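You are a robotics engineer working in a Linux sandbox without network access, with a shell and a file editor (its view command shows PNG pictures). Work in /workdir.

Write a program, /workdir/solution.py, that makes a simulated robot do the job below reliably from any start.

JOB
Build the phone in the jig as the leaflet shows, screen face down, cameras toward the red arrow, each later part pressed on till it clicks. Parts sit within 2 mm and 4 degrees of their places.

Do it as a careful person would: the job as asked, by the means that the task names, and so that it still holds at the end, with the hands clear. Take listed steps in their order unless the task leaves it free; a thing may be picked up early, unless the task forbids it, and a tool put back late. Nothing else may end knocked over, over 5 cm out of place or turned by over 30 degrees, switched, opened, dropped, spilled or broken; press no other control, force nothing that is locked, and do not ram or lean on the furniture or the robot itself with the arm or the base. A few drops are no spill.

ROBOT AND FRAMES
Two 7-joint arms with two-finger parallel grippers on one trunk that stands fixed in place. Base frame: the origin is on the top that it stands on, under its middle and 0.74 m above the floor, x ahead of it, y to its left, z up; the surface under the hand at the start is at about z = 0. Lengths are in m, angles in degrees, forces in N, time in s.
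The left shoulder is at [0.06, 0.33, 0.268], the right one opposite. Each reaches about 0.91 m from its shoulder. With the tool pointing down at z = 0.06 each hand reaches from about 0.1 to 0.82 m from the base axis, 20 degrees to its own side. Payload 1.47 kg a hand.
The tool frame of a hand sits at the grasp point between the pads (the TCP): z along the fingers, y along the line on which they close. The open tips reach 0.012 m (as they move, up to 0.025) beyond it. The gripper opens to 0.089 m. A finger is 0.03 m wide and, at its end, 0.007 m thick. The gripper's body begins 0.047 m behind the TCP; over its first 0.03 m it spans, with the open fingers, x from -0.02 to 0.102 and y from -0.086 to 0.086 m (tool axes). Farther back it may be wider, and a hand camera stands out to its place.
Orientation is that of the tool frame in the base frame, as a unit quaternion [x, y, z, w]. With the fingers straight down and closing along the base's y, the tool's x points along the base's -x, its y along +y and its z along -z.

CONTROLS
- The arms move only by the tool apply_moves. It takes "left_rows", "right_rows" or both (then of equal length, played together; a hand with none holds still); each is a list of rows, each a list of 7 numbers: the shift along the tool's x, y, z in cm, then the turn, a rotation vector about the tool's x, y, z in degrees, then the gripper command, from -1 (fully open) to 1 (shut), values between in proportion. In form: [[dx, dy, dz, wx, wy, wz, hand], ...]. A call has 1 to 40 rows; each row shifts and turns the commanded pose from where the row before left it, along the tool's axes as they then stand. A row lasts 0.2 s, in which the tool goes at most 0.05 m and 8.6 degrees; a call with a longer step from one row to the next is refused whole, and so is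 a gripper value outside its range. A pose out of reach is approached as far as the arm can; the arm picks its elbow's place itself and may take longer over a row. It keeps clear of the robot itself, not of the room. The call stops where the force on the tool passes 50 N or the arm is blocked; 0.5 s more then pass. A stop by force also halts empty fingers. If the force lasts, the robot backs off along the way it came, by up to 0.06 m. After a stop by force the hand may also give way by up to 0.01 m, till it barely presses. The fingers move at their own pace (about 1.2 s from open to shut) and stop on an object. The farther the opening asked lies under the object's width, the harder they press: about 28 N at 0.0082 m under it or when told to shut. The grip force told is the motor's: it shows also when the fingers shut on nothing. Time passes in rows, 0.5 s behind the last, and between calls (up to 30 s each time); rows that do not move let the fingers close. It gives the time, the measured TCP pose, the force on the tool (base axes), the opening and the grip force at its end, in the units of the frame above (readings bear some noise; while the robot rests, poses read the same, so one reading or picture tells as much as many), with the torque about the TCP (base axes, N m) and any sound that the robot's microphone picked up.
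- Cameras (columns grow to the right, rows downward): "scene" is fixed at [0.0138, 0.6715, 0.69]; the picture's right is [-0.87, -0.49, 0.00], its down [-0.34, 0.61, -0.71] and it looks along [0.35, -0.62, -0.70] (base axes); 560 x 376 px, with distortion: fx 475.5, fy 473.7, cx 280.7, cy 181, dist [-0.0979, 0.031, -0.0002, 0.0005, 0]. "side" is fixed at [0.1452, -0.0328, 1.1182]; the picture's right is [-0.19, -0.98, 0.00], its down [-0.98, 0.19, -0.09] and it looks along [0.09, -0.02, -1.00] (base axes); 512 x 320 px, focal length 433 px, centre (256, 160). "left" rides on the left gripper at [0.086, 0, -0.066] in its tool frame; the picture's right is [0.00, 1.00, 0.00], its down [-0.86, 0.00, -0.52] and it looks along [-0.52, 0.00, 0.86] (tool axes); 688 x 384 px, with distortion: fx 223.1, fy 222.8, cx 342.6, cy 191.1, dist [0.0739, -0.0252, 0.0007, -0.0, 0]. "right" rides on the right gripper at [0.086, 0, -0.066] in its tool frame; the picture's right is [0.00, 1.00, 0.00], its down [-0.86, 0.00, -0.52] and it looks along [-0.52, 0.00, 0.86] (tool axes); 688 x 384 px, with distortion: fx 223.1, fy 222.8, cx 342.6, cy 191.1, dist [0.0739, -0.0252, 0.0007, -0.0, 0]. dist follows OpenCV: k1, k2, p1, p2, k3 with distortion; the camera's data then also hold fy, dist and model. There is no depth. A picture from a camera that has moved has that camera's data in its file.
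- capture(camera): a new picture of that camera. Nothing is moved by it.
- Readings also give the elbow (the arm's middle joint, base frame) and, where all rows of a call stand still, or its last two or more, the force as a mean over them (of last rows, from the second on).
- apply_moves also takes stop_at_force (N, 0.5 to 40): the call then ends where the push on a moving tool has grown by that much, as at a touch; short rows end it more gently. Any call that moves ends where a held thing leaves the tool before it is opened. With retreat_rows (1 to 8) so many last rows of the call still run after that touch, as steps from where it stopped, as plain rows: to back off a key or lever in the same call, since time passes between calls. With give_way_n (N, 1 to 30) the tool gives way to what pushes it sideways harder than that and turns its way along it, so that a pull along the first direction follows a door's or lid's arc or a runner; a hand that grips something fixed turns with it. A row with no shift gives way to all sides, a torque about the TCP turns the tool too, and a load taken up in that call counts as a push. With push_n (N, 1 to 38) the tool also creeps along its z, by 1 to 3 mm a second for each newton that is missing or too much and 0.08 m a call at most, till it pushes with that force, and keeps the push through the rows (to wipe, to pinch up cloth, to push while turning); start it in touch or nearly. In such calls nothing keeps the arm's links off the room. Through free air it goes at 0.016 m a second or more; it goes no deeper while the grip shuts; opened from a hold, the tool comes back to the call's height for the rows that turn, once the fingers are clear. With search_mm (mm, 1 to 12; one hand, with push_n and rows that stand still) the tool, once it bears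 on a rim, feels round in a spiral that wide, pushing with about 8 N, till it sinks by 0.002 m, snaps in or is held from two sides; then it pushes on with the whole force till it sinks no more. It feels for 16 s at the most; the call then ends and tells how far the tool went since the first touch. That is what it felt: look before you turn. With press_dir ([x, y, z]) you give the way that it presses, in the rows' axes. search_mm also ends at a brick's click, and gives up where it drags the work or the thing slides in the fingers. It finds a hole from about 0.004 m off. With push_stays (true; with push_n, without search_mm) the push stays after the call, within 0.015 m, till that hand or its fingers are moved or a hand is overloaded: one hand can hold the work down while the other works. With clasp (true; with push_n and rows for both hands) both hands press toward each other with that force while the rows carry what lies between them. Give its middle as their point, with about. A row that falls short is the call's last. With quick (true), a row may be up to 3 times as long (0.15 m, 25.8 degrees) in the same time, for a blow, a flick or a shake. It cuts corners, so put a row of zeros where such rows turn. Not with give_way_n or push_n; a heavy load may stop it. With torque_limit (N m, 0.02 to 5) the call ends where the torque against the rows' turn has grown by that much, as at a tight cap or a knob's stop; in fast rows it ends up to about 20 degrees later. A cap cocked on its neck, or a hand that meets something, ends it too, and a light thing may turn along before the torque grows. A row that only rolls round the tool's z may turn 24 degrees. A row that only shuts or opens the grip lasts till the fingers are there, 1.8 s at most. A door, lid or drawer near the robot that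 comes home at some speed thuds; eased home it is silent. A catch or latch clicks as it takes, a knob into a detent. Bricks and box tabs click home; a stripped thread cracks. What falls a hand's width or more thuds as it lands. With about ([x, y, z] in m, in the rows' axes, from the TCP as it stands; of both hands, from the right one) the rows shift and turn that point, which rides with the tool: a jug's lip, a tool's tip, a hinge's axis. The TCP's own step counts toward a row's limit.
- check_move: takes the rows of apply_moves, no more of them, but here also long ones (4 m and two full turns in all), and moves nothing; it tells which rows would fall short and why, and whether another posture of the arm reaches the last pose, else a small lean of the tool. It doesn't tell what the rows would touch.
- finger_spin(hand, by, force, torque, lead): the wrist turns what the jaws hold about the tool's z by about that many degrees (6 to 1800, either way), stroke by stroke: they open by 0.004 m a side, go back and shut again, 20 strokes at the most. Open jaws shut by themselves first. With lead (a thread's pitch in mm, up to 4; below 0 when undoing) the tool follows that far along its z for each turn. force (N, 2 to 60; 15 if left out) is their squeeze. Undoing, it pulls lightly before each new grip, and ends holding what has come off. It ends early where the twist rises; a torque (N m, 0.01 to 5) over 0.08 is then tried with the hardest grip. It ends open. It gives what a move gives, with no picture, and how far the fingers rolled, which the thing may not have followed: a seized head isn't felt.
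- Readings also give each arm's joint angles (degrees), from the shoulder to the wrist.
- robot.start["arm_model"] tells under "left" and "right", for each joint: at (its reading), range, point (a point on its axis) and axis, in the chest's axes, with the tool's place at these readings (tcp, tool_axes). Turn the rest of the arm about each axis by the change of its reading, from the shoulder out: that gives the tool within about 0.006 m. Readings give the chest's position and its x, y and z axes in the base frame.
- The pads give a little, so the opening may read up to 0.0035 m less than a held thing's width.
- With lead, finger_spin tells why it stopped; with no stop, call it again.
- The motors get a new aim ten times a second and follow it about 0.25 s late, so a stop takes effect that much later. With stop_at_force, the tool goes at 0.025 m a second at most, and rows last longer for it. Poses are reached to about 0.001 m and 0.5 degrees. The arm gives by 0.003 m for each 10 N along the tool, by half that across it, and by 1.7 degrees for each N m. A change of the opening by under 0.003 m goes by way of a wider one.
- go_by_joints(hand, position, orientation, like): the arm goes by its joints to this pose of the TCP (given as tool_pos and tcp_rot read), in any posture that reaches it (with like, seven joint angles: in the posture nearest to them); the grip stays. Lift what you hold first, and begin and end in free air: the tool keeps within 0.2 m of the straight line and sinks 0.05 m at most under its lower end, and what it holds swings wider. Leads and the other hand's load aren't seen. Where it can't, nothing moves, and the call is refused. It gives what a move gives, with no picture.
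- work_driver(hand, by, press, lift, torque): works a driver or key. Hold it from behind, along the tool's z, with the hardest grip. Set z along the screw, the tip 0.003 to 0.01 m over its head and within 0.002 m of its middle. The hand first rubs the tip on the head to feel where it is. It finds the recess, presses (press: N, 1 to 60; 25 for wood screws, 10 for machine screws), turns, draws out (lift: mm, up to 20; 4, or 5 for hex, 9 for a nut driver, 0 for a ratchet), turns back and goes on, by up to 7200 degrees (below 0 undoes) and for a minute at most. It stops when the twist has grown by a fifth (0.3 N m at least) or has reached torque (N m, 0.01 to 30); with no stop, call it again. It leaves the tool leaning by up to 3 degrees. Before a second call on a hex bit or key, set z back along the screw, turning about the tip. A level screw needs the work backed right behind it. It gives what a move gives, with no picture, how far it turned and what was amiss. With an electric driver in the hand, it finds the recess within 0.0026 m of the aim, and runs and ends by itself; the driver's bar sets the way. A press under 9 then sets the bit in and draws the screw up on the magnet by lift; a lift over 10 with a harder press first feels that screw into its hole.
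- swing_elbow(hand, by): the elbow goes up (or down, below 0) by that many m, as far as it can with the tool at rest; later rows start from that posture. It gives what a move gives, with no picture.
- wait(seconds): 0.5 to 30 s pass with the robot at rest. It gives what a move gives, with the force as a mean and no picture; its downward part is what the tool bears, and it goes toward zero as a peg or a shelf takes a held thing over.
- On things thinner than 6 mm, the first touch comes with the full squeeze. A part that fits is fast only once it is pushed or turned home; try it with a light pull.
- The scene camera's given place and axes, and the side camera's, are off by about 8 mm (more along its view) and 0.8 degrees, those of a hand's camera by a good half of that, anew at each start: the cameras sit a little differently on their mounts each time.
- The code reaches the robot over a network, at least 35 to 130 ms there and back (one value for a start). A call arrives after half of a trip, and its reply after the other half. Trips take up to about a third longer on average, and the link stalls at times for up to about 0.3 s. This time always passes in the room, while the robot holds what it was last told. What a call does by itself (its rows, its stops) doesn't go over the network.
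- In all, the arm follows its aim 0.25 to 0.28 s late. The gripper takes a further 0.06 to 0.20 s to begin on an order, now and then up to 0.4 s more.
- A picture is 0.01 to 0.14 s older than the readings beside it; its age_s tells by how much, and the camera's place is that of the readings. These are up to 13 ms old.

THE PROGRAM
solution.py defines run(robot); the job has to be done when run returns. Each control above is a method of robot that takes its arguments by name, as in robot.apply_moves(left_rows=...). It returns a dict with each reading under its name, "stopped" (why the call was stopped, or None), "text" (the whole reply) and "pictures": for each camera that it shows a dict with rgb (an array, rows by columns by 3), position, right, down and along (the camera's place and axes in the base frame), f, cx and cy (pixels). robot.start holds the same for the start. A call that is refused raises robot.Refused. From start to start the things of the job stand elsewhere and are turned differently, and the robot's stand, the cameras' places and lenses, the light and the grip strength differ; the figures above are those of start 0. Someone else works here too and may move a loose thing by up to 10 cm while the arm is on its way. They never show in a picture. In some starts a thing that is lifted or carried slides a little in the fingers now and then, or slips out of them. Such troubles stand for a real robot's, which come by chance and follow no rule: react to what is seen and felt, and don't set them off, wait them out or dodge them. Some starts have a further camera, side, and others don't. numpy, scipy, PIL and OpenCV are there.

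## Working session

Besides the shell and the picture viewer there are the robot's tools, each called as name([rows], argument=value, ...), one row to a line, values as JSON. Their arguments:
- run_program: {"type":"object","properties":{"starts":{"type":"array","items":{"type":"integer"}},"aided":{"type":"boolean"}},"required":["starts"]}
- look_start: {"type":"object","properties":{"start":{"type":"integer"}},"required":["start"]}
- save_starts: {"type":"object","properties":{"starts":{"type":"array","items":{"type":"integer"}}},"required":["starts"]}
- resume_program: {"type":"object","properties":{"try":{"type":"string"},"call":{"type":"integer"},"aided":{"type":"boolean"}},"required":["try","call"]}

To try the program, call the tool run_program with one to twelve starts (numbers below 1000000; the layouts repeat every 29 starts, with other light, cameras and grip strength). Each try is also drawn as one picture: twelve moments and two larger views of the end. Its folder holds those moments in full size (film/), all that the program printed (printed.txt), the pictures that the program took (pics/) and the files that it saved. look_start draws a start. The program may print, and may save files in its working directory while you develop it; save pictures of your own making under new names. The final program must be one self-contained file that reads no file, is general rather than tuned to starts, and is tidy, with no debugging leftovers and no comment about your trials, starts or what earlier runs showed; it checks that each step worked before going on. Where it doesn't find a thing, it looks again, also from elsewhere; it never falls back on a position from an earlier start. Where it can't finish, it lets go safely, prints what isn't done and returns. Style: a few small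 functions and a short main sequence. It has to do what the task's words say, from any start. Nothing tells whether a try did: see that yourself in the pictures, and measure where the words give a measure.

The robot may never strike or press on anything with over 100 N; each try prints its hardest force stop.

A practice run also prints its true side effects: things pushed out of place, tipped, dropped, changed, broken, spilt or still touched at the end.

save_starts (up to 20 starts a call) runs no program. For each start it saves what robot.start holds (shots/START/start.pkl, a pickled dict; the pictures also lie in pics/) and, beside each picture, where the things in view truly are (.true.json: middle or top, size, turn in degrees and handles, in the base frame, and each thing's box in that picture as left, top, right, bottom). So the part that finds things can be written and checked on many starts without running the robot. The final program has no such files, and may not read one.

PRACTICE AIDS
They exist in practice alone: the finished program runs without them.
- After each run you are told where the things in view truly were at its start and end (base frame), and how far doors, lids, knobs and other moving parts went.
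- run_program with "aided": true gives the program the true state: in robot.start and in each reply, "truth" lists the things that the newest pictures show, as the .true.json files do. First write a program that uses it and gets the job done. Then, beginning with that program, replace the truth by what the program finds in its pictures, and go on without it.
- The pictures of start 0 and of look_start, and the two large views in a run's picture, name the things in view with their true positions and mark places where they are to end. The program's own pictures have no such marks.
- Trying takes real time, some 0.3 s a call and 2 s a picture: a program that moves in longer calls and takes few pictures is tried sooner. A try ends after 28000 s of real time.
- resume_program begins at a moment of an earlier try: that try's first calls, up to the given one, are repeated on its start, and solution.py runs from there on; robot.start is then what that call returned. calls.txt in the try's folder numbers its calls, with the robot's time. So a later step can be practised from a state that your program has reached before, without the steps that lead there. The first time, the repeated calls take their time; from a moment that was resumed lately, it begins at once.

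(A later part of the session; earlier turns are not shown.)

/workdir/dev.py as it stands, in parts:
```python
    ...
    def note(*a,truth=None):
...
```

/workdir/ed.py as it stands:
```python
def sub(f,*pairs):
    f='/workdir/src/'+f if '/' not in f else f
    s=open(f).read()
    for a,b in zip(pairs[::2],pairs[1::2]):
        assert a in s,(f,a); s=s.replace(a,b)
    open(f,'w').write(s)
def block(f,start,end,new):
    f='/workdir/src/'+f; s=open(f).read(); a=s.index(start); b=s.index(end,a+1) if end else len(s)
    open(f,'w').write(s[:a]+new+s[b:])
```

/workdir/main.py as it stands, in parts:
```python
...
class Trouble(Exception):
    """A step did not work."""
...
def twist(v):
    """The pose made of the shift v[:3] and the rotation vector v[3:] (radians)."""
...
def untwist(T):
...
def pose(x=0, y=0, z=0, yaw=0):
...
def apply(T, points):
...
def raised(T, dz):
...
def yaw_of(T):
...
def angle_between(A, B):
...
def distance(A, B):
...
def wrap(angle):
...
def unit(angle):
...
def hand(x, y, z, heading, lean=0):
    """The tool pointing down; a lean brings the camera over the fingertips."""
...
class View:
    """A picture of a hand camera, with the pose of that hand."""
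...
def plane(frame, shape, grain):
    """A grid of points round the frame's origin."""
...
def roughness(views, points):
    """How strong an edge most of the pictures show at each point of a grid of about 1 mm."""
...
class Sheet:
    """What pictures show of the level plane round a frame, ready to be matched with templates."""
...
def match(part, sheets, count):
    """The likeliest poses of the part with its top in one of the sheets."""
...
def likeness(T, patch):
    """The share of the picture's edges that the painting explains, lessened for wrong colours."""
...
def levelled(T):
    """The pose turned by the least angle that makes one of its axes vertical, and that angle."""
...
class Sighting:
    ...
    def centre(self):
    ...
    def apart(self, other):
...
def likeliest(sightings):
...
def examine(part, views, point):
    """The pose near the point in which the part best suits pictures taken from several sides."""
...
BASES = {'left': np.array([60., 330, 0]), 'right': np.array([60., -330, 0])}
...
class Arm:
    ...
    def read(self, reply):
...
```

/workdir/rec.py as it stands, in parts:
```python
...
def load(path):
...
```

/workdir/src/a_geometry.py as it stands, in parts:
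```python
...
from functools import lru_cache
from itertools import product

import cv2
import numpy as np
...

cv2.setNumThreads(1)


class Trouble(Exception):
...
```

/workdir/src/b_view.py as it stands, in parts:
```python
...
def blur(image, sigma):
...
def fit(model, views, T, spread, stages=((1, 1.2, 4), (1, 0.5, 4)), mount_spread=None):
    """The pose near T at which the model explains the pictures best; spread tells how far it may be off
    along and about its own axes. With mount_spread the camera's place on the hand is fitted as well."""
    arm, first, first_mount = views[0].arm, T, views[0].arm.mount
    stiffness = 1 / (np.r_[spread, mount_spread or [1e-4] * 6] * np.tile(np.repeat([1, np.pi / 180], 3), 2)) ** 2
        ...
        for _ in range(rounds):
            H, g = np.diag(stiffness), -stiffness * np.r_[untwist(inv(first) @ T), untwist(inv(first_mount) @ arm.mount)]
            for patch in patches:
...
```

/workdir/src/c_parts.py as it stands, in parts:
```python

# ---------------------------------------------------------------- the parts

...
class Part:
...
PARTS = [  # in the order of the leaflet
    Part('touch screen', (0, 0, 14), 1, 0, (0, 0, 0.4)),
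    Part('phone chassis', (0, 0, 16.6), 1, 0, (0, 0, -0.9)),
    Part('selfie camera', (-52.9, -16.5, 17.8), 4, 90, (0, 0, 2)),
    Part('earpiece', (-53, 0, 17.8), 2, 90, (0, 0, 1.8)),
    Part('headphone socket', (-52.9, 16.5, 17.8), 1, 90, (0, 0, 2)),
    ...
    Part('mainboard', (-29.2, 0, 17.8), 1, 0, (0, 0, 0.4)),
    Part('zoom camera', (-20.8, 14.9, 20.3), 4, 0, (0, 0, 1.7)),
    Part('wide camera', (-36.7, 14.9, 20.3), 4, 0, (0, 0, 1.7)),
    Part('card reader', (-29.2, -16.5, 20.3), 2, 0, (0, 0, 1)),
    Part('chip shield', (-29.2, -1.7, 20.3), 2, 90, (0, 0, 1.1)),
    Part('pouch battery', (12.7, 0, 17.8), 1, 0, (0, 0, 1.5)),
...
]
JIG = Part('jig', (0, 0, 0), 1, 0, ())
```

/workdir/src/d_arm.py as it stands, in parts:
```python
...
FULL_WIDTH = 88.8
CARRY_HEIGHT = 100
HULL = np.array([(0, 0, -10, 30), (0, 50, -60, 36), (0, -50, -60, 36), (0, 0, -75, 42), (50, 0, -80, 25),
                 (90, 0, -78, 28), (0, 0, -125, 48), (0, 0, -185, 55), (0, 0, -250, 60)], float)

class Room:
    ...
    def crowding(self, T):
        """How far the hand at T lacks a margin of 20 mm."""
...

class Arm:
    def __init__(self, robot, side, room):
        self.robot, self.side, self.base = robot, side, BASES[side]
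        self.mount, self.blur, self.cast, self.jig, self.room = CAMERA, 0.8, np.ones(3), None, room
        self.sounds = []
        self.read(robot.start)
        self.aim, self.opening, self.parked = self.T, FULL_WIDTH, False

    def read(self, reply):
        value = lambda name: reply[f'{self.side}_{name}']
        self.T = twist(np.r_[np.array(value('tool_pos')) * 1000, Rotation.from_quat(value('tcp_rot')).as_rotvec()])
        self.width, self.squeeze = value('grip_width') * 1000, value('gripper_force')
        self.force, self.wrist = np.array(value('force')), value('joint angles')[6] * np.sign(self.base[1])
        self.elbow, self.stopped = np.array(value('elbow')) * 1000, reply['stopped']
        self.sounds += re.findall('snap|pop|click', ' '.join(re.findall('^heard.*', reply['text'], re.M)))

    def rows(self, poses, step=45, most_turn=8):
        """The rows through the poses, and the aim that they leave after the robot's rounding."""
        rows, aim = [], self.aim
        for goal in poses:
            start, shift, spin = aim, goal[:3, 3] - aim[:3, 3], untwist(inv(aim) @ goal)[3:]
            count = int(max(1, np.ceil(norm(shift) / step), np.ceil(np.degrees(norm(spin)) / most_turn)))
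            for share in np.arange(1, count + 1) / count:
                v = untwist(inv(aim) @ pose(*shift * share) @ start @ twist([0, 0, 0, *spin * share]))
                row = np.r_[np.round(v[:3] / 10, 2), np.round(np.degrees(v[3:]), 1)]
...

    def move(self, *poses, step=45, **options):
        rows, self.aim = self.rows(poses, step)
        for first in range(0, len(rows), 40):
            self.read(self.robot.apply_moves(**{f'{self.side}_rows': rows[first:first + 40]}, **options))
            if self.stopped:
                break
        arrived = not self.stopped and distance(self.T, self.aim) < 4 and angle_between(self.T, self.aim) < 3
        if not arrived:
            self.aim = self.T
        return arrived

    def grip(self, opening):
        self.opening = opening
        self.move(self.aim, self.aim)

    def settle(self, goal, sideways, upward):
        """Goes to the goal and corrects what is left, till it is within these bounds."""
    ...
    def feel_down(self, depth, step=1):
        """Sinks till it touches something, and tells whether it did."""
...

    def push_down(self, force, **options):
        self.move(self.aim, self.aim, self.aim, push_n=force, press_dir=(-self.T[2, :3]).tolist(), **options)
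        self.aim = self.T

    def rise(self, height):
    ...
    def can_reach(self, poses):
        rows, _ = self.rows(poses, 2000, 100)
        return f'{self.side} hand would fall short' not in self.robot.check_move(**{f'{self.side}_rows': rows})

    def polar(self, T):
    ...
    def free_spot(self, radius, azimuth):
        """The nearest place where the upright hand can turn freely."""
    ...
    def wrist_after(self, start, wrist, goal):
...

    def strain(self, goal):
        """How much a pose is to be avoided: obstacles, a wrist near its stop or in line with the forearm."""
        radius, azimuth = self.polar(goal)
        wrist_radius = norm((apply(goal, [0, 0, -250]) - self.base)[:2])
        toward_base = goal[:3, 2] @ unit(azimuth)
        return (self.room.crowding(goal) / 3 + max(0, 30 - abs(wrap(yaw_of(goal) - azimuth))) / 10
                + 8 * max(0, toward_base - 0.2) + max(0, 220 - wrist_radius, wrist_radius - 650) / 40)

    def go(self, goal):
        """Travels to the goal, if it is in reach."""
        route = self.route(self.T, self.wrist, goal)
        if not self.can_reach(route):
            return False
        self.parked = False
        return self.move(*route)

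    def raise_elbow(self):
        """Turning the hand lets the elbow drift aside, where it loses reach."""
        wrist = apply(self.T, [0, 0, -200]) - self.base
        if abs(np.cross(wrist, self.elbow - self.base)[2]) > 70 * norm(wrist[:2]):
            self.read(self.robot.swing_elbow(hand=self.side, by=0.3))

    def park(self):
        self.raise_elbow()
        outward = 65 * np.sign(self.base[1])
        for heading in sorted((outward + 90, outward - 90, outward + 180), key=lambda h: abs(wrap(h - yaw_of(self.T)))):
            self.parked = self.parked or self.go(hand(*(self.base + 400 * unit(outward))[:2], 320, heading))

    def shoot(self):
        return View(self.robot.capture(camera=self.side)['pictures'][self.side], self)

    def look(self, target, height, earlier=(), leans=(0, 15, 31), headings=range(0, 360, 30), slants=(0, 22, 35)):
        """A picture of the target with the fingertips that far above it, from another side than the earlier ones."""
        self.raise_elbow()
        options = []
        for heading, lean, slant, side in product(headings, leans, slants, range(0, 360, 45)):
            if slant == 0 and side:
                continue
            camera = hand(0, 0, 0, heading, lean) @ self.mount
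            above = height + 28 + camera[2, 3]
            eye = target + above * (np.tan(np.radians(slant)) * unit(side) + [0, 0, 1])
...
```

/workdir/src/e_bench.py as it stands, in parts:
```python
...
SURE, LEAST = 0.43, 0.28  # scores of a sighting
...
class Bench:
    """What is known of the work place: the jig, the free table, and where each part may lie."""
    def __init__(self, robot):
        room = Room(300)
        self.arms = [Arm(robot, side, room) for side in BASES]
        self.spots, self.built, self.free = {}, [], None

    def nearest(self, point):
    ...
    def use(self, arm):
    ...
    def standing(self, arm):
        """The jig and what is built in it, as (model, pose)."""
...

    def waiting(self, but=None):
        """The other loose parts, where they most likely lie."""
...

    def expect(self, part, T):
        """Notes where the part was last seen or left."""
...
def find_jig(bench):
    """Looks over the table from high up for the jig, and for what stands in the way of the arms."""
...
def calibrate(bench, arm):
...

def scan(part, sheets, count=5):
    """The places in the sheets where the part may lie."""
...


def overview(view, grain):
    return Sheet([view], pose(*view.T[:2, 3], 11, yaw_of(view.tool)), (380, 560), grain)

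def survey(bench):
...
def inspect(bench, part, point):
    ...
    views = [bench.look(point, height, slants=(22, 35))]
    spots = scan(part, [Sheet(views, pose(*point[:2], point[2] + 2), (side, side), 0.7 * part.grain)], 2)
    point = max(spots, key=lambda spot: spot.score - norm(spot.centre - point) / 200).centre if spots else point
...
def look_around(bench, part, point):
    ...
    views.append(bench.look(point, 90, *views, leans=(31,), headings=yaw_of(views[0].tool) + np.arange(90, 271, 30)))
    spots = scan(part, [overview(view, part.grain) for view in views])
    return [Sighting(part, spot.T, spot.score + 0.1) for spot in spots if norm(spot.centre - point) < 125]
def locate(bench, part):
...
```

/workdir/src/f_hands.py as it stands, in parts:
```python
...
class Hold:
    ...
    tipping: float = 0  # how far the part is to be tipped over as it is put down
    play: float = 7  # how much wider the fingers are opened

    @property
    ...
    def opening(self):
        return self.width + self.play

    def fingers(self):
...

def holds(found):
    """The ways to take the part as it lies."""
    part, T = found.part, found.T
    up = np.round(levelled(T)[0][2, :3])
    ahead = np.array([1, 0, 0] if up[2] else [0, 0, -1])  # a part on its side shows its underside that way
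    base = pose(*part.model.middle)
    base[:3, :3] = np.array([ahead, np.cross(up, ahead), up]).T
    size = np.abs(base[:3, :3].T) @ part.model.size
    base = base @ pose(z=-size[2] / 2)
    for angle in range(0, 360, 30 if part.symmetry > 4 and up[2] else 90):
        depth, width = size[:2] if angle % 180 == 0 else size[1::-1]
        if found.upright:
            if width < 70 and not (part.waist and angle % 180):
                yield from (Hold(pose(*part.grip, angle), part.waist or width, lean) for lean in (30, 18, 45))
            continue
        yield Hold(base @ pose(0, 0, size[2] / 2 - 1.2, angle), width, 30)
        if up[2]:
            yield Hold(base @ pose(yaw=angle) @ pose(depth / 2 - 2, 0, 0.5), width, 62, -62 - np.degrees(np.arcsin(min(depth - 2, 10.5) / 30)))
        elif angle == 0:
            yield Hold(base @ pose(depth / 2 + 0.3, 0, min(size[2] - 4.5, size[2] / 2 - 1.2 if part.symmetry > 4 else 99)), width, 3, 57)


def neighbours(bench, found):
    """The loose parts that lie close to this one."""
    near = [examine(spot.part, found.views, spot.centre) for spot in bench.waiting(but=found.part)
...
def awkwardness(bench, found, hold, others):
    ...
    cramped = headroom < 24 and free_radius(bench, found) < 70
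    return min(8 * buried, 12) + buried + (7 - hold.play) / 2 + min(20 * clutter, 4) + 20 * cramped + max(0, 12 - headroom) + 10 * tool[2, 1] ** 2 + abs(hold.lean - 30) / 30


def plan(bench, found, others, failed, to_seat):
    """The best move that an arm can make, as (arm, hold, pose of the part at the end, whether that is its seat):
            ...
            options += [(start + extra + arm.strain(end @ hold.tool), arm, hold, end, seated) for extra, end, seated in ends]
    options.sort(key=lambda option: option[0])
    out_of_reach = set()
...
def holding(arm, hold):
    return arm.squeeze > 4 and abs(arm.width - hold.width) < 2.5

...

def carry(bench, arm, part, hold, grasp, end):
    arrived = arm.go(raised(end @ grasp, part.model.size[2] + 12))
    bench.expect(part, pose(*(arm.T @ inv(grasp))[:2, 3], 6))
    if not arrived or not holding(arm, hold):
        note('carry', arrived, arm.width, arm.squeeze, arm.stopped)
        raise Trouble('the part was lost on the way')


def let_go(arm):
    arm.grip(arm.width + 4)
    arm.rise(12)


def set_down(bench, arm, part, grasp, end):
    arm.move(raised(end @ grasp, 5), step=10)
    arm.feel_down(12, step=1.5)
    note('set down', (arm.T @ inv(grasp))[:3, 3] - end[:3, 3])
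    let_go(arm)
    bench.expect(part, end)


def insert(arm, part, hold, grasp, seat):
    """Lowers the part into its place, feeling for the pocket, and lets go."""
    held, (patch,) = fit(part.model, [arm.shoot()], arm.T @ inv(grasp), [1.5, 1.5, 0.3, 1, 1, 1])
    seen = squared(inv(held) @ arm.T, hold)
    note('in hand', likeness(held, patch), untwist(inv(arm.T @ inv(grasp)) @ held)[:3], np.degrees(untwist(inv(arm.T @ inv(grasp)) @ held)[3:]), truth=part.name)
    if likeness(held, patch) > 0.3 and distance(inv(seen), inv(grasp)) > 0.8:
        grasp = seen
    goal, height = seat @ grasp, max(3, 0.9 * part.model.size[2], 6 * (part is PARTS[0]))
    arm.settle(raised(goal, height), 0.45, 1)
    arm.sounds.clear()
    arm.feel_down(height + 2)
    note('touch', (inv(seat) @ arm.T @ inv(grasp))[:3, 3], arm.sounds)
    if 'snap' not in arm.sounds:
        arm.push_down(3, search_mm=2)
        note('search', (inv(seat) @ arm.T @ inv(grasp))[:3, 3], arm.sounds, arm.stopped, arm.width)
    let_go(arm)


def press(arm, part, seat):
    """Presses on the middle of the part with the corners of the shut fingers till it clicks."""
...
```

```bash
cd /workdir && export OMP_NUM_THREADS=1 OPENBLAS_NUM_THREADS=1; cat > t32.py <<'E'
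import rec,glob,numpy as np
from main import *
from scipy.optimize import least_squares
def fk(M,q):
    T=np.eye(4)
    for j,a in zip(M['joints'],q):
        p=np.array(j['point'])*1000; T=T@pose(*p)@twist([0,0,0,*np.array(j['axis'])*np.radians(a-j['at'])])@pose(*-p)
    E=np.eye(4); E[:3,:3]=np.array(M['tool_axes']).T; E[:3,3]=np.array(M['tcp'])*1000
    return raised(T@E,268)
out=[]
for run in sorted(glob.glob('runs/02[24]_*')):
    R=rec.load(run+'/rec.pkl'); AM=R[0][2]['arm_model']
    if not out: print({k:(v if k!='joints' else v[0]) for k,v in AM['left'].items()})
    for n,k,r in R[::3]:
        if n!='capture': continue
        s=k['camera']; sg=1 if s=='left' else -1; q=np.array(r[s+'_joint angles']); M=AM[s]
        T=fk(M,q); w=apply(T,[0,0,-250])-BASES[s]; az=np.degrees(np.arctan2(w[1],w[0])); d=wrap(q[0]+sg*az)
        if abs(d)<45: continue
        p=T[:3,3]-BASES[s]; rad=max(260,np.hypot(*p[:2])); az=np.degrees(np.arctan2(p[1],p[0])); wr=np.clip(wrap(yaw_of(T)-az+180),-160,160)
        G=hand(*(BASES[s]+rad*unit(az))[:2],T[2,3],az+wr-180); like=np.array([-az*sg,0,0,120,0,70,wr*sg])
        q1=least_squares(lambda x:np.r_[untwist(inv(G)@fk(M,x))*[1,1,1,100,100,100],.01*(x-like)],like).x
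        P=np.array([fk(M,q+(q1-q)*t)[:3,3] for t in np.linspace(0,1,11)]); L=np.linspace(P[0],P[-1],11)
        out.append([abs(d),norm((P-L)[:,:2],axis=1).max(),(P-L)[:,2].min(),abs(q1-q).max()])
out=np.array(out); print(len(out))
for a,b in ((45,70),(70,100),(100,180)):
    m=(out[:,0]>=a)&(out[:,0]<b); print(a,b,m.sum(),np.percentile(out[m],[0,50,90,100],axis=0).T.round().tolist())
E
python t32.py
```

```text
{'at': [-93.38, -22.53, 76.44, 117.56, 23.4, 69.66, 153.46], 'range': [[-175.0, 175.0], [-116.0, 118.0], [-175.0, 175.0], [-3.0, 181.0], [-175.0, 175.0], [-95.0, 178.0], [-175.0, 175.0]], 'point': [[0.06, 0.33, 0.0], [0.06, 0.33, 0.0], [0.0666, 0.2179, 0.2707], [0.1169, 0.2323, 0.2754], [0.44, 0.3594, 0.223], [0.44, 0.3594, 0.223], [0.508, 0.3934, 0.126]], 'axis': [[0.0, 0.0, -1.0], [-0.9983, -0.0589, 0.0], [-0.0226, 0.3824, -0.9237], [-0.2868, 0.8826, 0.3724], [-0.8386, -0.4193, 0.3477], [-0.4472, 0.8945, 0.0], [0.0002, 0.0001, 1.0]], 'slides': [False, False, False, False, False, False, False], 'tcp': [0.5079, 0.3934, -0.0238], 'tool_axes': [[-1.0, -0.0004, 0.0002], [-0.0004, 1.0, -0.0001], [-0.0002, -0.0001, -1.0]]}Traceback (most recent call last):
  File "/workdir/t32.py", line 16, in <module>
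    s=k['camera']; sg=1 if s=='left' else -1; q=np.array(r[s+'_joint angles']); M=AM[s]
                                                         ~^^^^^^^^^^^^^^^^^^^
KeyError: 'left_joint angles'
```

```bash
cd /workdir && export OMP_NUM_THREADS=1 OPENBLAS_NUM_THREADS=1; python - <<'E'
s=open('t32.py').read()
s=s.replace("""    for j,a in zip(M['joints'],q):
        p=np.array(j['point'])*1000; T=T@pose(*p)@twist([0,0,0,*np.array(j['axis'])*np.radians(a-j['at'])])@pose(*-p)""","""    for p,ax,at,a in zip(M['point'],M['axis'],M['at'],q):
        p=np.array(p)*1000; T=T@pose(*p)@twist([0,0,0,*np.array(ax)*np.radians(a-at)])@pose(*-p)""")
s=s.replace("""    if not out: print({k:(v if k!='joints' else v[0]) for k,v in AM['left'].items()})\n""","")
s=s.replace("""    for n,k,r in R[::3]:
        if n!='capture': continue""","""    for (n,k,_),(_,_,r) in zip(R[1::2],R[::2]):
        if n!='capture' or 'left_joint angles' not in r: continue""")
open('t32.py','w').write(s)
E
python t32.py
```

```text
109
45 70 53 [[45.0, 52.0, 63.0, 69.0], [2.0, 16.0, 63.0, 112.0], [-91.0, -8.0, 0.0, 0.0], [32.0, 59.0, 316.0, 322.0]]
70 100 15 [[70.0, 83.0, 94.0, 96.0], [11.0, 42.0, 97.0, 116.0], [-130.0, 0.0, 0.0, 0.0], [48.0, 93.0, 232.0, 314.0]]
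100 180 41 [[101.0, 130.0, 148.0, 165.0], [5.0, 54.0, 211.0, 245.0], [-169.0, 0.0, 0.0, 0.0], [104.0, 147.0, 311.0, 323.0]]
```

```bash
cd /workdir && export OMP_NUM_THREADS=1 OPENBLAS_NUM_THREADS=1; cp -r src src_bak_025; python - <<'E'
from ed import *
block('d_arm.py','class Arm:','    def rows(self','''class Arm:
    def __init__(self, robot, side, room, sounds):
        self.robot, self.side, self.room, self.sounds = robot, side, room, sounds
        self.base, self.sign = BASES[side], np.sign(BASES[side][1])
        self.mount, self.blur, self.cast, self.jig = CAMERA, 0.8, np.ones(3), None
        self.read(robot.start)
        self.aim, self.opening, self.parked = self.T, FULL_WIDTH, False

    def call(self, control, **arguments):
        try:
            reply = getattr(self.robot, control)(**arguments)
        except self.robot.Refused as refusal:
            raise Trouble(f'{control} was refused: {refusal}') from refusal
        self.sounds += re.findall('snap|pop', ' '.join(re.findall('^heard.*', reply['text'], re.M)))
        return reply

    def read(self, reply):
        value = lambda name: reply[f'{self.side}_{name}']
        self.T = twist(np.r_[np.array(value('tool_pos')) * 1000, Rotation.from_quat(value('tcp_rot')).as_rotvec()])
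        self.width, self.squeeze = value('grip_width') * 1000, value('gripper_force')
        self.shoulder, *_, self.wrist = np.array(value('joint angles')) * self.sign
        self.stopped = reply['stopped']

''')
block('d_arm.py','    def move(self','    def grip(self','''    def move(self, *poses, step=45, **options):
        rows, self.aim = self.rows(poses, step)
        for first in range(0, len(rows), 40):
            reply = self.call('apply_moves', **{f'{self.side}_rows': rows[first:first + 40]}, **options)
            self.read(reply)
            if self.stopped or 'commanded pose' in reply['text']:
                self.aim = self.T
                return

    def at(self, goal):
        return distance(self.T, goal) < 4 and angle_between(self.T, goal) < 3

''')
sub('d_arm.py','''    def push_down(self, force, **options):
        self.move(self.aim, self.aim, self.aim, push_n''','''    def push_down(self, force, rows=3, **options):
        self.move(*[self.aim] * rows, push_n''',
"""f'{self.side} hand would fall short' not in self.robot.check_move(**{f'{self.side}_rows': rows})""",
"""'fall short' not in self.call('check_move', **{f'{self.side}_rows': rows})['text']""",
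"View(self.robot.capture(camera=self.side)['pictures']","View(self.call('capture', camera=self.side)['pictures']",
"        self.raise_elbow()\n        options","        self.straighten()\n        options")
block('d_arm.py','    def strain(self','    def shoot(self','''    def strain(self, goal):
        """How much a pose is to be avoided: obstacles, the arm's own base, a wrist near its stop or out of reach."""
        radius, azimuth = self.polar(goal)
        toward_base = goal[:3, 2] @ unit(azimuth)
        return (self.room.crowding(goal) / 3 + max(0, 30 - abs(wrap(yaw_of(goal) - azimuth))) / 10
                + 8 * max(0, toward_base - 0.2) + max(0, 185 + 55 * toward_base - radius) / 4
                + max(0, self.polar(goal @ TO_WRIST)[0] - 650) / 40)

    def go(self, goal):
        """Travels to the goal, if it is in reach."""
        route = self.route(self.T, self.wrist, goal)
        if not self.can_reach(route):
            return False
        self.parked = False
        self.move(*route)
        if not self.stopped and not self.at(goal):
            self.move(*[self.aim] * 6)
        return self.at(goal)

    def straighten(self, drift=45):
        """Turning the hand lets the joints drift toward their stops; this brings back the plain posture."""
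        if self.parked or abs(wrap(self.shoulder + self.polar(self.T @ TO_WRIST)[1])) < drift:
            return
        radius, azimuth = self.polar(self.T)
        spot = hand(*self.free_spot(min(radius, 400), azimuth)[:2], max(self.T[2, 3], 160), yaw_of(self.T))
        self.move(raised(self.T, max(0, CARRY_HEIGHT - self.T[2, 3])), spot)
        azimuth = self.polar(spot)[1]
        wrist = np.clip(wrap(yaw_of(spot) - azimuth + 180), -155, 155)
        goal = hand(*spot[:3, 3], azimuth + wrist - 180)
        with suppress(Trouble):
            self.read(self.call('go_by_joints', hand=self.side, position=(goal[:3, 3] / 1000).tolist(),
                                orientation=Rotation.from_matrix(goal[:3, :3]).as_quat().tolist(),
                                like=[-azimuth * self.sign, 0, 0, 120, 0, 70, wrist * self.sign]))
            self.aim = goal if self.at(goal) else self.T
            note('straightened', self.side, self.shoulder + azimuth, self.at(goal))

    def park(self):
        outward = 65 * self.sign
        for drift, turns in product((45, 0), (90, -90, 180)):
            self.straighten(drift)
            heading = outward + turns * np.sign(wrap(yaw_of(self.T) - self.polar(self.T)[1]))
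            self.parked = self.parked or self.go(hand(*(self.base + 400 * unit(outward))[:2], 320, heading))

''')
sub('d_arm.py',"CARRY_HEIGHT = 100\n","CARRY_HEIGHT = 100\nTO_WRIST = pose(z=-250)\n")
sub('e_bench.py','''        self.arms = [Arm(robot, side, room) for side in BASES]
        self.spots, self.built, self.free = {}, [], None
''','''        self.spots, self.built, self.sounds, self.free = {}, [], [], None
        self.arms = [Arm(robot, side, room, self.sounds) for side in BASES]
''','''    def waiting(self''','''    def slack(self, count):
        """How many of the first so many parts have not been heard to latch, or have popped off again."""
        return count - 1 - self.sounds.count('snap') + self.sounds.count('pop')

    def waiting(self''')
sub('c_parts.py',"20.3), 4, 0, (0, 0, 1.7))","20.3), 4, 0, (0, 0, 2))","2, 0, (0, 0, 1)),","2, 0, (0, 0, 1.4)),","2, 90, (0, 0, 1.1))","2, 90, (0, 0, 1.45))")
E
grep -n "def survey" -A32 src/e_bench.py | tail -14; python - <<'E'
import rec,re,glob,collections
C=collections.Counter()
for run in glob.glob('/workdir/runs/02[0-4]*'):
  for n,k,r in rec.load(run+'/rec.pkl'):
    if n=='apply_moves':
        for l in r['text'].split('\n'):
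            if not re.match(r'(time|left_|right_|chest|left joints|right joints|heard)',l): C[re.sub('left|right','S',re.sub(r'-?[\d.]+(, -?[\d.]+)*','#',l))[:300]]+=1
for k,v in C.most_common(20): print(v,k)
E
```

```text
133-    bench.free = ndimage.distance_transform_edt(np.pad(table, 1))[1:-1, 1:-1] * MAP_CELL
134-    taken, sheets = [], []
135-    for part in sorted(set(PARTS) - set(bench.built), key=lambda part: -part.length):
136-        if not sheets or sheets[0].grain != part.grain:
137-            sheets = [overview(view, part.grain) for view in views]
138-        spots = [spot for spot in scan(part, sheets) if open_table(spot.centre[None])[0]]
139-        for spot in spots:
140-            spot.score *= 0.6 if any(covers(other, spot) for other in taken) else 1
141-        bench.spots[part] = likeliest(spots)[:10]
142-        taken += bench.spots[part][:int(part.length > 17)]
143-    note('survey', len(views), unseen.sum())
144-
145-
146-def covers(large, small, margin=2):
68 stopped in row # (S hand): the force on the tool changed by as much as was asked; the commanded pose now lies on the row's line, as far along as the tool got
27 the S tool went since the first touch: [#]
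24 stopped in row # (S hand): it sank and bears again, or is held from two sides; the commanded pose is now the measured one
1 S hand out of reach, approached as far as the arm can: row # (row #: the arm would meet the robot's body; short by # m and # degrees)
```

```bash
cd /workdir && export OMP_NUM_THREADS=1 OPENBLAS_NUM_THREADS=1; python - <<'E'
from ed import *
block('e_bench.py','def scan(part','def overview(','''def distinct(sightings):
    """The likeliest sighting at each place."""
    spots = []
    for spot in likeliest(sightings):
        if all(spot.apart(other) > 8 + spot.part.length / 3 for other in spots):
            spots.append(spot)
    return spots


''')
block('e_bench.py','    taken, sheets = [], []','    note(\'survey\'','''    taken, seen = [], {part: [] for part in sorted(PARTS, key=lambda part: -part.length) if part not in bench.built}
    for first, grain in product(range(0, len(views), 6), {part.grain for part in seen}):
        sheets = [overview(view, grain) for view in views[first:first + 6]]
        for part in seen:
            seen[part] += match(part, sheets, 5) if part.grain == grain else []
    for part in seen:
        spots = [spot for spot in distinct(seen[part]) if open_table(spot.centre[None])[0]]
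        for spot in spots:
            spot.score *= 0.6 if any(covers(other, spot) for other in taken) else 1
        bench.spots[part] = likeliest(spots)[:10]
        taken += bench.spots[part][:int(part.length > 17)]
''')
sub('e_bench.py',"spots = scan(part, [Sheet(views, pose(*point[:2], point[2] + 2), (side, side), 0.7 * part.grain)], 2)","spots = distinct(match(part, [Sheet(views, pose(*point[:2], point[2] + 2), (side, side), 0.7 * part.grain)], 2))",
"spots = scan(part, [overview(view, part.grain) for view in views])","spots = distinct(match(part, [overview(view, part.grain) for view in views], 5))")

block('f_hands.py','def holds(found)','def neighbours(','''def holds(found):
    """The ways to take the part as it lies. A skewed grip only serves to move it."""
    part, T = found.part, found.T
    up = np.round(levelled(T)[0][2, :3])
    ahead = np.array([1, 0, 0] if up[2] else [0, 0, -1])  # a part on its side shows its underside that way
    base = pose(*part.model.middle)
    base[:3, :3] = np.array([ahead, np.cross(up, ahead), up]).T
    size = np.abs(base[:3, :3].T) @ part.model.size
    base = base @ pose(z=-size[2] / 2)
    for angle in range(0, 360, 30 if part.symmetry > 4 and up[2] else 90):
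        depth, width = size[:2] if angle % 180 == 0 else size[1::-1]
        if found.upright:
            if width < 70 and not (part.waist and angle % 180):
                for skew, lean in product((0, 15, -15) if part.symmetry <= 4 else (0,), (30, 18, 45, 60)):
                    yield Hold(pose(*part.grip, angle + skew), part.waist or width, lean, skew=abs(skew))
            continue
        yield from (Hold(base @ pose(0, 0, size[2] / 2 - 1.2, angle), width, lean) for lean in (30, 45))
        if up[2]:
            yield Hold(base @ pose(yaw=angle) @ pose(depth / 2 - 2, 0, 0.5), width, 62, -62 - np.degrees(np.arcsin(min(depth - 2, 10.5) / 30)))
        elif angle == 0:
            yield Hold(base @ pose(depth / 2 + 0.3, 0, min(size[2] - 4.5, size[2] / 2 - 1.2 if part.symmetry > 4 else 99)), width, 3, 57)


''')
sub('f_hands.py','''    play: float = 7  # how much wider the fingers are opened
''','''    skew: float = 0  # how far the pads are from square with its sides
    play: float = 7  # how much wider the fingers are opened
''',"return self.width + self.play\n","return self.width + self.play + self.skew / 4\n",
"""    return min(8 * buried, 12) + buried + (7 - hold.play) / 2 + min(20 * clutter, 4) + 20 * cramped + max(0, 12 - headroom) + 10 * tool[2, 1] ** 2 + abs(hold.lean - 30) / 30
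""","""    return (min(8 * buried, 12) + buried + min(20 * clutter, 4) + 20 * cramped + max(0, 12 - headroom)
            + (7 - hold.play) / 2 + hold.skew / 5 + abs(hold.lean - 30) / 30 + 10 * tool[2, 1] ** 2)
""")
block('f_hands.py','def plan(','# ------------------------','''def fitting_seats(bench, arm, part, hold):
    """The poses in which the part can go into the phone with this hold."""
    return [seat for seat in bench.seats(part, arm) if hold.lean < 50 and hold.frame[2, 2] > 0.9
            and abs(wrap(2 * (yaw_of(inv(arm.jig) @ seat @ hold.frame) - part.across))) < 10]


def starts(bench, found, others, failed, to_seat):
    """The ways to pick the part up, as (cost, arm, hold, seats), the best first."""
    options = []
    for way in holds(found):
        cost, hold = min(((awkwardness(bench, found, hold, others), hold) for hold in (way, replace(way, play=4))), key=first)
        tool = found.T @ hold.tool
        cost += 6 * sum(distance(tool, T) < 8 and angle_between(tool, T) < 20 for T in failed)
        for rank, arm in enumerate(bench.nearest(found.centre) if cost < (12 if others and to_seat else 40) else ()):
            seats = fitting_seats(bench, arm, found.part, hold) if to_seat else []
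            options.append((cost + 2 * rank + arm.strain(tool) + (0 if seats else 2 if hold.tipping else 9), arm, hold, seats))
    return sorted(options, key=first)


def plan(bench, found, others, failed, to_seat):
    """The best move that an arm can make, as (arm, hold, pose of the part at the end, whether that is its seat):
    into the phone, else tipped toward upright or as it is onto the bare table."""
    part, options, refused = found.part, [], []
    spots = list(clear_spots(bench, found, part.length / 2 + 35 if found.upright else 110))
    for cost, arm, hold, seats in starts(bench, found, others, failed, to_seat)[:30]:
        options += [(cost + arm.strain(seat @ hold.tool), arm, hold, seat, True) for seat in seats]
        for (order, spot), heading in product(enumerate(spots), range(0, 360, 45)):
            end = on_table(found, hold, spot, heading)
            askew = abs(wrap(part.symmetry * (yaw_of(end) - yaw_of(arm.jig)))) / part.symmetry / 30 * found.upright
            options.append((cost + 9 * bool(seats) + order + askew + arm.strain(end @ hold.tool), arm, hold, end, False))
    for cost, arm, hold, end, seated in sorted(options, key=first):
        if len(refused) < 60 and refused.count((arm, id(hold))) < 3:
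            bench.use(arm).straighten()
            pick, put = found.T @ hold.tool, end @ hold.tool
            there = arm.route(arm.T, arm.wrist, raised(pick, 20)) + [pick]
            onward = arm.route(raised(pick, 20), wrap(arm.wrist_after(arm.T, arm.wrist, pick)), raised(put, 20)) + [put]
            if arm.can_reach(there + onward):
                note('plan', part.name, arm.side, cost, 'lean', hold.lean, hold.tipping, hold.skew, 'headings', yaw_of(pick), yaw_of(put), seated, len(refused))
                return arm, hold, end, seated
            refused += [(arm, id(hold))] * (1 if arm.can_reach(there) else 3)
    return None


''')
sub('a_geometry.py',"from itertools import product\n","from itertools import product\nfrom operator import itemgetter\n","cv2.setNumThreads(1)\n","cv2.setNumThreads(1)\nfirst = itemgetter(0)\n")
sub('d_arm.py',"options.sort(key=lambda option: option[0])","options.sort(key=first)","""for first in range(0, len(rows), 40):""","""for k in range(0, len(rows), 40):""","rows[first:first + 40]","rows[k:k + 40]")
sub('e_bench.py',"for first, grain in product","for k, grain in product","views[first:first + 6]","views[k:k + 6]")
sub('b_view.py',"arm, first, first_mount = views[0].arm, T, views[0].arm.mount","arm, guess, nominal = views[0].arm, T, views[0].arm.mount","untwist(inv(first) @ T), untwist(inv(first_mount) @ arm.mount)","untwist(inv(guess) @ T), untwist(inv(nominal) @ arm.mount)")
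sub('f_hands.py',"return arm.squeeze > 4 and abs(arm.width - hold.width) < 2.5","return arm.squeeze > 4 and -3 < arm.width - hold.width < 2.5 + hold.skew / 5")
block('f_hands.py','def carry(',None,'''def carry(bench, arm, part, hold, grasp, end):
    """Brings the part over its goal, and tells whether the arm got there."""
    goal = raised(end @ grasp, part.model.size[2] + 12)
    for _ in range(2):
        arrived = arm.go(goal)
        bench.expect(part, pose(*(arm.T @ inv(grasp))[:2, 3], 6))
        if not holding(arm, hold):
            note('carry', arrived, arm.width, arm.squeeze, arm.stopped)
            raise Trouble('the part was lost on the way')
        if arrived:
            return True
        arm.straighten(0)
    return False


def set_down(bench, arm, part, grasp, end):
    arm.move(raised(end @ grasp, 5), step=10)
    arm.feel_down(12, step=1.5)
    note('set down', (arm.T @ inv(grasp))[:3, 3] - end[:3, 3])
    arm.grip(arm.width + 4)
    arm.rise(12)
    bench.expect(part, end)


def let_go(arm):
    """Opens the fingers while they give way, since a small sideways push pops a latch."""
    arm.opening = arm.width + 4
    arm.push_down(2, rows=2, give_way_n=2)
    arm.rise(12)


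def insert(bench, arm, part, hold, grasp, seat):
    """Lowers the part into its place, feeling for the pocket, and lets go."""
    held, (patch,) = fit(part.model, [arm.shoot()], arm.T @ inv(grasp), [1.5, 1.5, 0.3, 1, 1, 1])
    seen = squared(inv(held) @ arm.T, hold)
    note('in hand', likeness(held, patch), untwist(inv(arm.T @ inv(grasp)) @ held)[:3], np.degrees(untwist(inv(arm.T @ inv(grasp)) @ held)[3:]), arm.width, truth=part.name)
    if likeness(held, patch) > 0.3 and distance(inv(seen), inv(grasp)) > 0.8:
        grasp = seen
    height, slack = max(3, 0.9 * part.model.size[2], 6 * (part is SCREEN)), bench.slack()
    arm.settle(raised(seat @ grasp, height), 0.45, 1)
    bench.expect(part, seat)
    if not holding(arm, hold):
        raise Trouble('the part was lost over its place')
    arm.feel_down(height + 2)
    note('touch', (inv(seat) @ arm.T @ inv(grasp))[:3, 3], bench.slack())
    if bench.slack() >= slack:
        arm.push_down(3, search_mm=2)
        note('search', (inv(seat) @ arm.T @ inv(grasp))[:3, 3], bench.slack(), arm.stopped, arm.width)
    let_go(arm)


def press(bench, arm, part):
    """Presses on the middle of the part with the corners of the shut fingers till it clicks."""
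    middle = apply(arm.jig, part.seat)
    top = max(overlap(middle[None], *thing) for thing in bench.standing(arm) + [(part.model, bench.seats(part, arm)[0])])
    goal = pose(*middle + [0, 0, top], yaw_of(arm.T)) @ Hold(pose(), 0, 30).tool
    arm.opening, slack = 0, bench.slack()
    arm.move(raised(goal, 15))
    arm.grip(0)
    arm.settle(raised(goal, 5), 1, 1)
    arm.feel_down(10)
    note('press', part.name, arm.T[:3, 3] - goal[:3, 3], bench.slack())
    for force, options in ((3, {}), (5, {}), (5, {'search_mm': 1.5})):
        if bench.slack() >= slack:
            arm.push_down(force, **options)
            note('press', force, options, arm.T[:3, 3] - goal[:3, 3], bench.slack())
    arm.rise(15)


def reseat(bench, arm, part):
    """Takes a part that lies loose in the phone by its sides, which squares it, and feels it home."""
    seat = bench.seats(part, arm)[0]
    ways = [hold for hold in holds(Sighting(part, seat, 1)) if hold.lean == 30 and any(T is not None and angle_between(T, seat) < 1 for T in fitting_seats(bench, arm, part, hold))]
    hold = min(ways, key=lambda hold: arm.strain(seat @ hold.tool) + angle_between(arm.T, seat @ hold.tool) / 90)
    arm.opening, slack = hold.opening, bench.slack()
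    if arm.go(raised(seat @ hold.tool, 15)):
        arm.grip(hold.opening)
        arm.settle(raised(seat @ hold.tool, 7), 0.5, 1)
        arm.feel_down(6)
        arm.grip(max(0, hold.width - 5))
        note('regripped', part.name, arm.T[:3, 3] - (seat @ hold.tool)[:3, 3], arm.width, bench.slack())
        if bench.slack() >= slack:
            arm.push_down(3, search_mm=2)
            note('search', arm.T[:3, 3] - (seat @ hold.tool)[:3, 3], bench.slack(), arm.stopped)
        let_go(arm)


def fasten(bench, arm):
    """Latches again whatever has popped: the newest part or one that it sits on."""
    newest = bench.built[-1]
    under = [part for part in bench.built[:0:-1] if all(np.abs(np.subtract(newest.seat, part.seat))[:2] < part.model.size[:2] / 2)][:3]
    for remedy, part in product((press, reseat, press, reseat), under[1:2] + under[:1] + under[2:]):
        if bench.slack() > 0:
            remedy(bench, arm, part)
    if bench.slack() > 0:
        raise Trouble(f'a latch came open as the {newest.name} went in')


def lies_in_place(arm, part, seat):
    arm.opening = FULL_WIDTH
    arm.rise(55)
    arm.grip(FULL_WIDTH)
    T, (patch,) = fit(part.model, [arm.shoot()], seat, [2, 2, 0.3, 1, 1, 5])
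    error = norm(apply(T, part.model.points) - apply(seat, part.model.points), axis=1).max()
    note('in place', likeness(T, patch), error, truth=part.name)
    return likeness(T, patch) > 0.2 and error < 2.5


def handle(bench, found, failed, to_seat=True):
    """Makes one move with the part, or with another that is in its way. Returns the arm that put it into the phone."""
    part, others = found.part, neighbours(bench, found)
    move = None if any(overlap(found.outline, other.part.model, other.T) > 3 and other.centre[2] > found.centre[2] + 2 for other in others) \\
        else plan(bench, found, others, failed, to_seat)
    if not move:
        if not others or not to_seat:
            raise Trouble(f'no grip was found for the {part.name}')
        handle(bench, locate(bench, min(others, key=lambda other: norm(other.centre - found.centre)).part), failed, to_seat=False)
        return None
    arm, hold, end, seated = move
    failed.append(found.T @ hold.tool)
    grasp = take(bench.use(arm), found, hold)
    if not carry(bench, arm, part, hold, grasp, end):
        end, seated = found.T, False
        if not carry(bench, arm, part, hold, grasp, end):
            raise Trouble('the arm is stuck')
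    if not seated:
        set_down(bench, arm, part, grasp, end)
        return None
    heard = len(bench.sounds)
    insert(bench, arm, part, hold, grasp, end)
    if part is SCREEN:
        return arm if lies_in_place(arm, part, end) else None
    if len(bench.sounds) == heard:
        press(bench, arm, part)
    return arm if len(bench.sounds) > heard else None


def recover(bench):
    """Sets down whatever a hand still holds and lifts it clear."""
    for arm in bench.arms:
        if not arm.parked:
            if arm.squeeze > 4 and arm.width > 3:
                arm.feel_down(arm.T[2, 3] - 20, step=3)
                arm.grip(arm.width + 6)
            arm.rise(25)


def persist(bench, part, done, to_seat=True):
    """Finds and moves the part till that is done."""
    failed = []
    for _ in range(9):
        for arm in bench.arms:
            arm.opening = FULL_WIDTH
        try:
            result = done(bench, locate(bench, part), failed)
            if result:
                return result
        except Trouble as trouble:
            note('TROUBLE', trouble)
            recover(bench)
    raise Trouble(f'the {part.name} could not be handled')


def in_the_way(bench, found):
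    """Whether the part lies where the phone or the fingers that build it will be."""
    x, y, z = np.abs(apply(inv(bench.arms[0].jig), found.outline)).T
    return np.any((x < 70) & (y < 46) & (z > 13.5))


def move_aside(bench, found, failed):
    if in_the_way(bench, found):
        return handle(bench, found, failed, to_seat=False)
    return True


def clear_jig(bench, views):
    """Moves loose parts out of the jig."""
    for _ in range(4):
        for spot in bench.waiting():
            if in_the_way(bench, spot):
                persist(bench, spot.part, move_aside)
                views = None
        if not views:
            views = [bench.look(apply(bench.arms[0].jig, [0, 0, 14]), 50)]
            views.append(bench.look(apply(bench.arms[0].jig, [0, 0, 14]), 50, *views, slants=(22, 35)))
        bed = plane(raised(views[0].arm.jig, 15), (50, 114), 1)
        edges = blur(np.float32(roughness(views, bed)), 3)
        note('bed', edges.max())
        if edges.max() < 0.035:
            return
        point = bed[np.unravel_index(np.argmax(edges), edges.shape)]
        found = likeliest(examine(part, views, point) for part in PARTS if part.length < 60)[0]
        note('in the bed', found.part.name, found.score, found.centre, truth=found.part.name)
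        if found.score < LEAST:
            return
        bench.expect(found.part, found.T)


def install(bench, part):
    arm = persist(bench, part, handle)
    bench.built.append(part)
    fasten(bench, arm)


def prepare(bench):
    find_jig(bench)
    views = [calibrate(bench, arm) for arm in bench.arms[::-1]]
    survey(bench)
    clear_jig(bench, max(views, key=len))


def run(robot):
    bench = Bench(robot)
    try:
        prepare(bench)
        for part in PARTS:
            install(bench, part)
    except Trouble as trouble:
        print(f'Stopped: {trouble}. Not built in:', ', '.join(part.name for part in PARTS if part not in bench.built) or 'nothing')
        recover(bench)
    for arm in bench.arms:
        arm.park()
''')
block('e_bench.py','    def slack(','    def waiting(','''    def slack(self):
        """How many of the built parts have not been heard to latch, or have popped off again."""
        return len(self.built) - 1 - self.sounds.count('snap') + self.sounds.count('pop')

''')
sub('c_parts.py',"JIG = Part(","SCREEN, JIG = PARTS[0], Part(")
E
python build.py; cat off.py; cat t26.py; ls runs | grep -E '02[01]' | tr '\n' ' '
```

```text
import rec,sys,numpy as np,devlib,cv2,glob,json,pickle,time
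from main import *
np.set_printoptions(suppress=True,linewidth=220,precision=2)
class Fake:
    def __init__(s,start): s.start=start
def replay(run):
    R=rec.load(f'/workdir/runs/{run}/rec.pkl'); fk=Fake(R[0][2]); arms={h:Arm(fk,h,None) for h in ('left','right')}; V=[]; truth={}
    for i,(n,k,r) in enumerate(R):
        if isinstance(r,dict) and 'left_tool_pos' in r:
            for a in arms.values(): a.read(r)
        if isinstance(r,dict):
            for t in r.get('truth',[]) or []: truth={**truth,t['name']:t}
        if n=='capture':
            v=View(rec.unpack(r)['pictures'][k['camera']],arms[k['camera']]); v.call=i; v.truth=truth; v.tag=k.get('tag'); V.append(v)
    return arms,V,R
def top(v,x0,y0,nx,ny,mm,z=0):
    X,Y=np.meshgrid(x0+np.arange(nx)*mm,y0+np.arange(ny)[::-1]*mm); uv=v.project(np.stack([X,Y,X*0+z],-1)).astype(np.float32)
    return cv2.remap(v.rgb,uv[...,0],uv[...,1],cv2.INTER_CUBIC)
def crop(v,P,r,size=110):
    d=P-v.T[:3,3]; D=np.linalg.norm(d); d/=D; x=v.T[:3,0]-d*(v.T[:3,0]@d); x/=np.linalg.norm(x); y=np.cross(d,x)
    g=np.linspace(-r,r,size); Q=P+g[None,:,None]*x+g[:,None,None]*y
    uv=v.project(Q).astype(np.float32); return cv2.remap(v.rgb,uv[...,0],uv[...,1],cv2.INTER_CUBIC)
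def tagged(run):
    arms,V,R=replay(run); tags=pickle.load(open(f'/workdir/runs/{run}/tags.pkl','rb'))
    for v,t in zip(V,tags): v.tag=t
    return arms,V
def calibrated(run):
    arms,V=tagged(run)
    for h,(T,X,b) in pickle.load(open(f'/workdir/runs/{run}/cal.pkl','rb')).items(): arms[h].jig,arms[h].mount,arms[h].blur=T,X,b
    for a in arms.values():
        ps=[Patch(JIG.model,v,a.jig,2) for v in V if v.tag=='jig' and v.arm is a]; [p.compare(inv(p.view.T)@a.jig) for p in ps]
        c=np.median([p.colours[JIG.model.shades.index(('cream',2,True))-1] for p in ps],0); c=c/[1,.98,.87]; a.cast=c/c.mean()
    return arms,V
def overlay(p,scale=3):
    im=np.zeros_like(p.image); im[p.edges]=p.errors
    return cv2.resize(np.hstack([p.image,p.shares@p.colours,128+3*im]).clip(0,255).astype(np.uint8),None,fx=scale,fy=scale,interpolation=cv2.INTER_NEAREST)
def tpose(t):
    T=pose(*(np.array(t['centre'][:2])*1000),t['foot_top_z'][0]*1000,t['yaw']); return T
def rect(v,T,half,res,z):
    xs=(np.arange(int(2*half[0]*res))+.5)/res-half[0]; ys=half[1]-(np.arange(int(2*half[1]*res))+.5)/res
    X,Y=np.meshgrid(xs,ys); uv=v.project(apply(T,np.stack([X,Y,X*0+z],-1))).astype(np.float32)
    return devlib.ticks(cv2.remap(v.rgb,uv[...,0],uv[...,1],cv2.INTER_CUBIC),half,res)
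def from_state(run,state='0'):
    arms,V,R=replay(run); b=pickle.load(open(f'/workdir/runs/{run}/state_{state}.pkl','rb'))
    for a in b.arms:
        o=arms[a.side]; o.jig,o.mount,o.blur,o.cast=a.jig,a.mount,a.blur,a.cast
    return arms,{v.call:v for v in V},R,b
PN={p.name:p for p in PARTS}
def grid(ims,w=1500):
    rows=[[]]
    for im in ims:
        if rows[-1] and sum(i.shape[1]+4 for i in rows[-1])+im.shape[1]>w: rows.append([])
        rows[-1].append(im)
    out=[]
    for r in rows:
        h=max(i.shape[0] for i in r); x=np.hstack([np.pad(i,((0,h-i.shape[0]+4),(0,4),(0,0))) for i in r]); out.append(np.pad(x,((0,0),(0,max(0,w+8-x.shape[1])),(0,0)))[:,:w+8])
    return np.vstack(out)
def save(im,name): cv2.imwrite('/workdir/v/'+name,im[...,::-1])
from off import *
import main,dev,study,resource
def note(*a,truth=None): print('  ',' '.join(dev.fmt(v) for v in a))
main.note=note
Arm.can_reach=lambda s,p:True; Arm.park=lambda s:None
for run in sys.argv[1:]:
    arms,V=tagged(run); R=rec.load(f'runs/{run}/rec.pkl'); b=Bench(Fake(R[0][2])); del R; b.arms=[arms['left'],arms['right']]; Q={}
    for v in V: Q.setdefault(v.tag,[]).append(v)
    def pop(tag,arm=None):
        for v in Q.get(tag,[]):
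            if arm in (None,v.arm): Q[tag].remove(v); return v
    t=time.time(); Bench.look=lambda s,*a,**k:pop('high'); find_jig(b); print('t',time.time()-t)
    Arm.look=lambda s,*a,**k:pop('jig',s)
    for a in b.arms: calibrate(b,a)
    print('t',time.time()-t)
    def lk(s,*a,**k):
        v=pop('survey')
        if not v: raise Trouble('x')
        return v
    Bench.look=lk; survey(b); print('t',time.time()-t)
    for p in PARTS:
        if p.name in Q:
            vs=list(Q[p.name]); g=np.array(vs[-1].truth[p.name]['centre'])*1000; it=iter(vs+vs); Bench.look=lambda s,*a,**k:next(it); t=time.time()
            print(p.name,g,vs[-1].truth[p.name]['tilt'],[k for k,x in enumerate(b.spots[p]) if norm((x.centre-g)[:2])<12])
            f=inspect(b,p,g); t1=time.time()-t; o=neighbours(b,f); t2=time.time()-t; plan(b,f,o,[],True); print('   ',[x.part.name for x in o],'%.1f %.1f %.1f'%(t1,t2,time.time()-t))
print(resource.getrusage(0).ru_maxrss/1000)
020_start0 020_start19 020_start24 020_start6 021_start1 021_start14 021_start16 021_start18 021_start2 021_start20 021_start26 021_start28 021_start3 021_start7 
```

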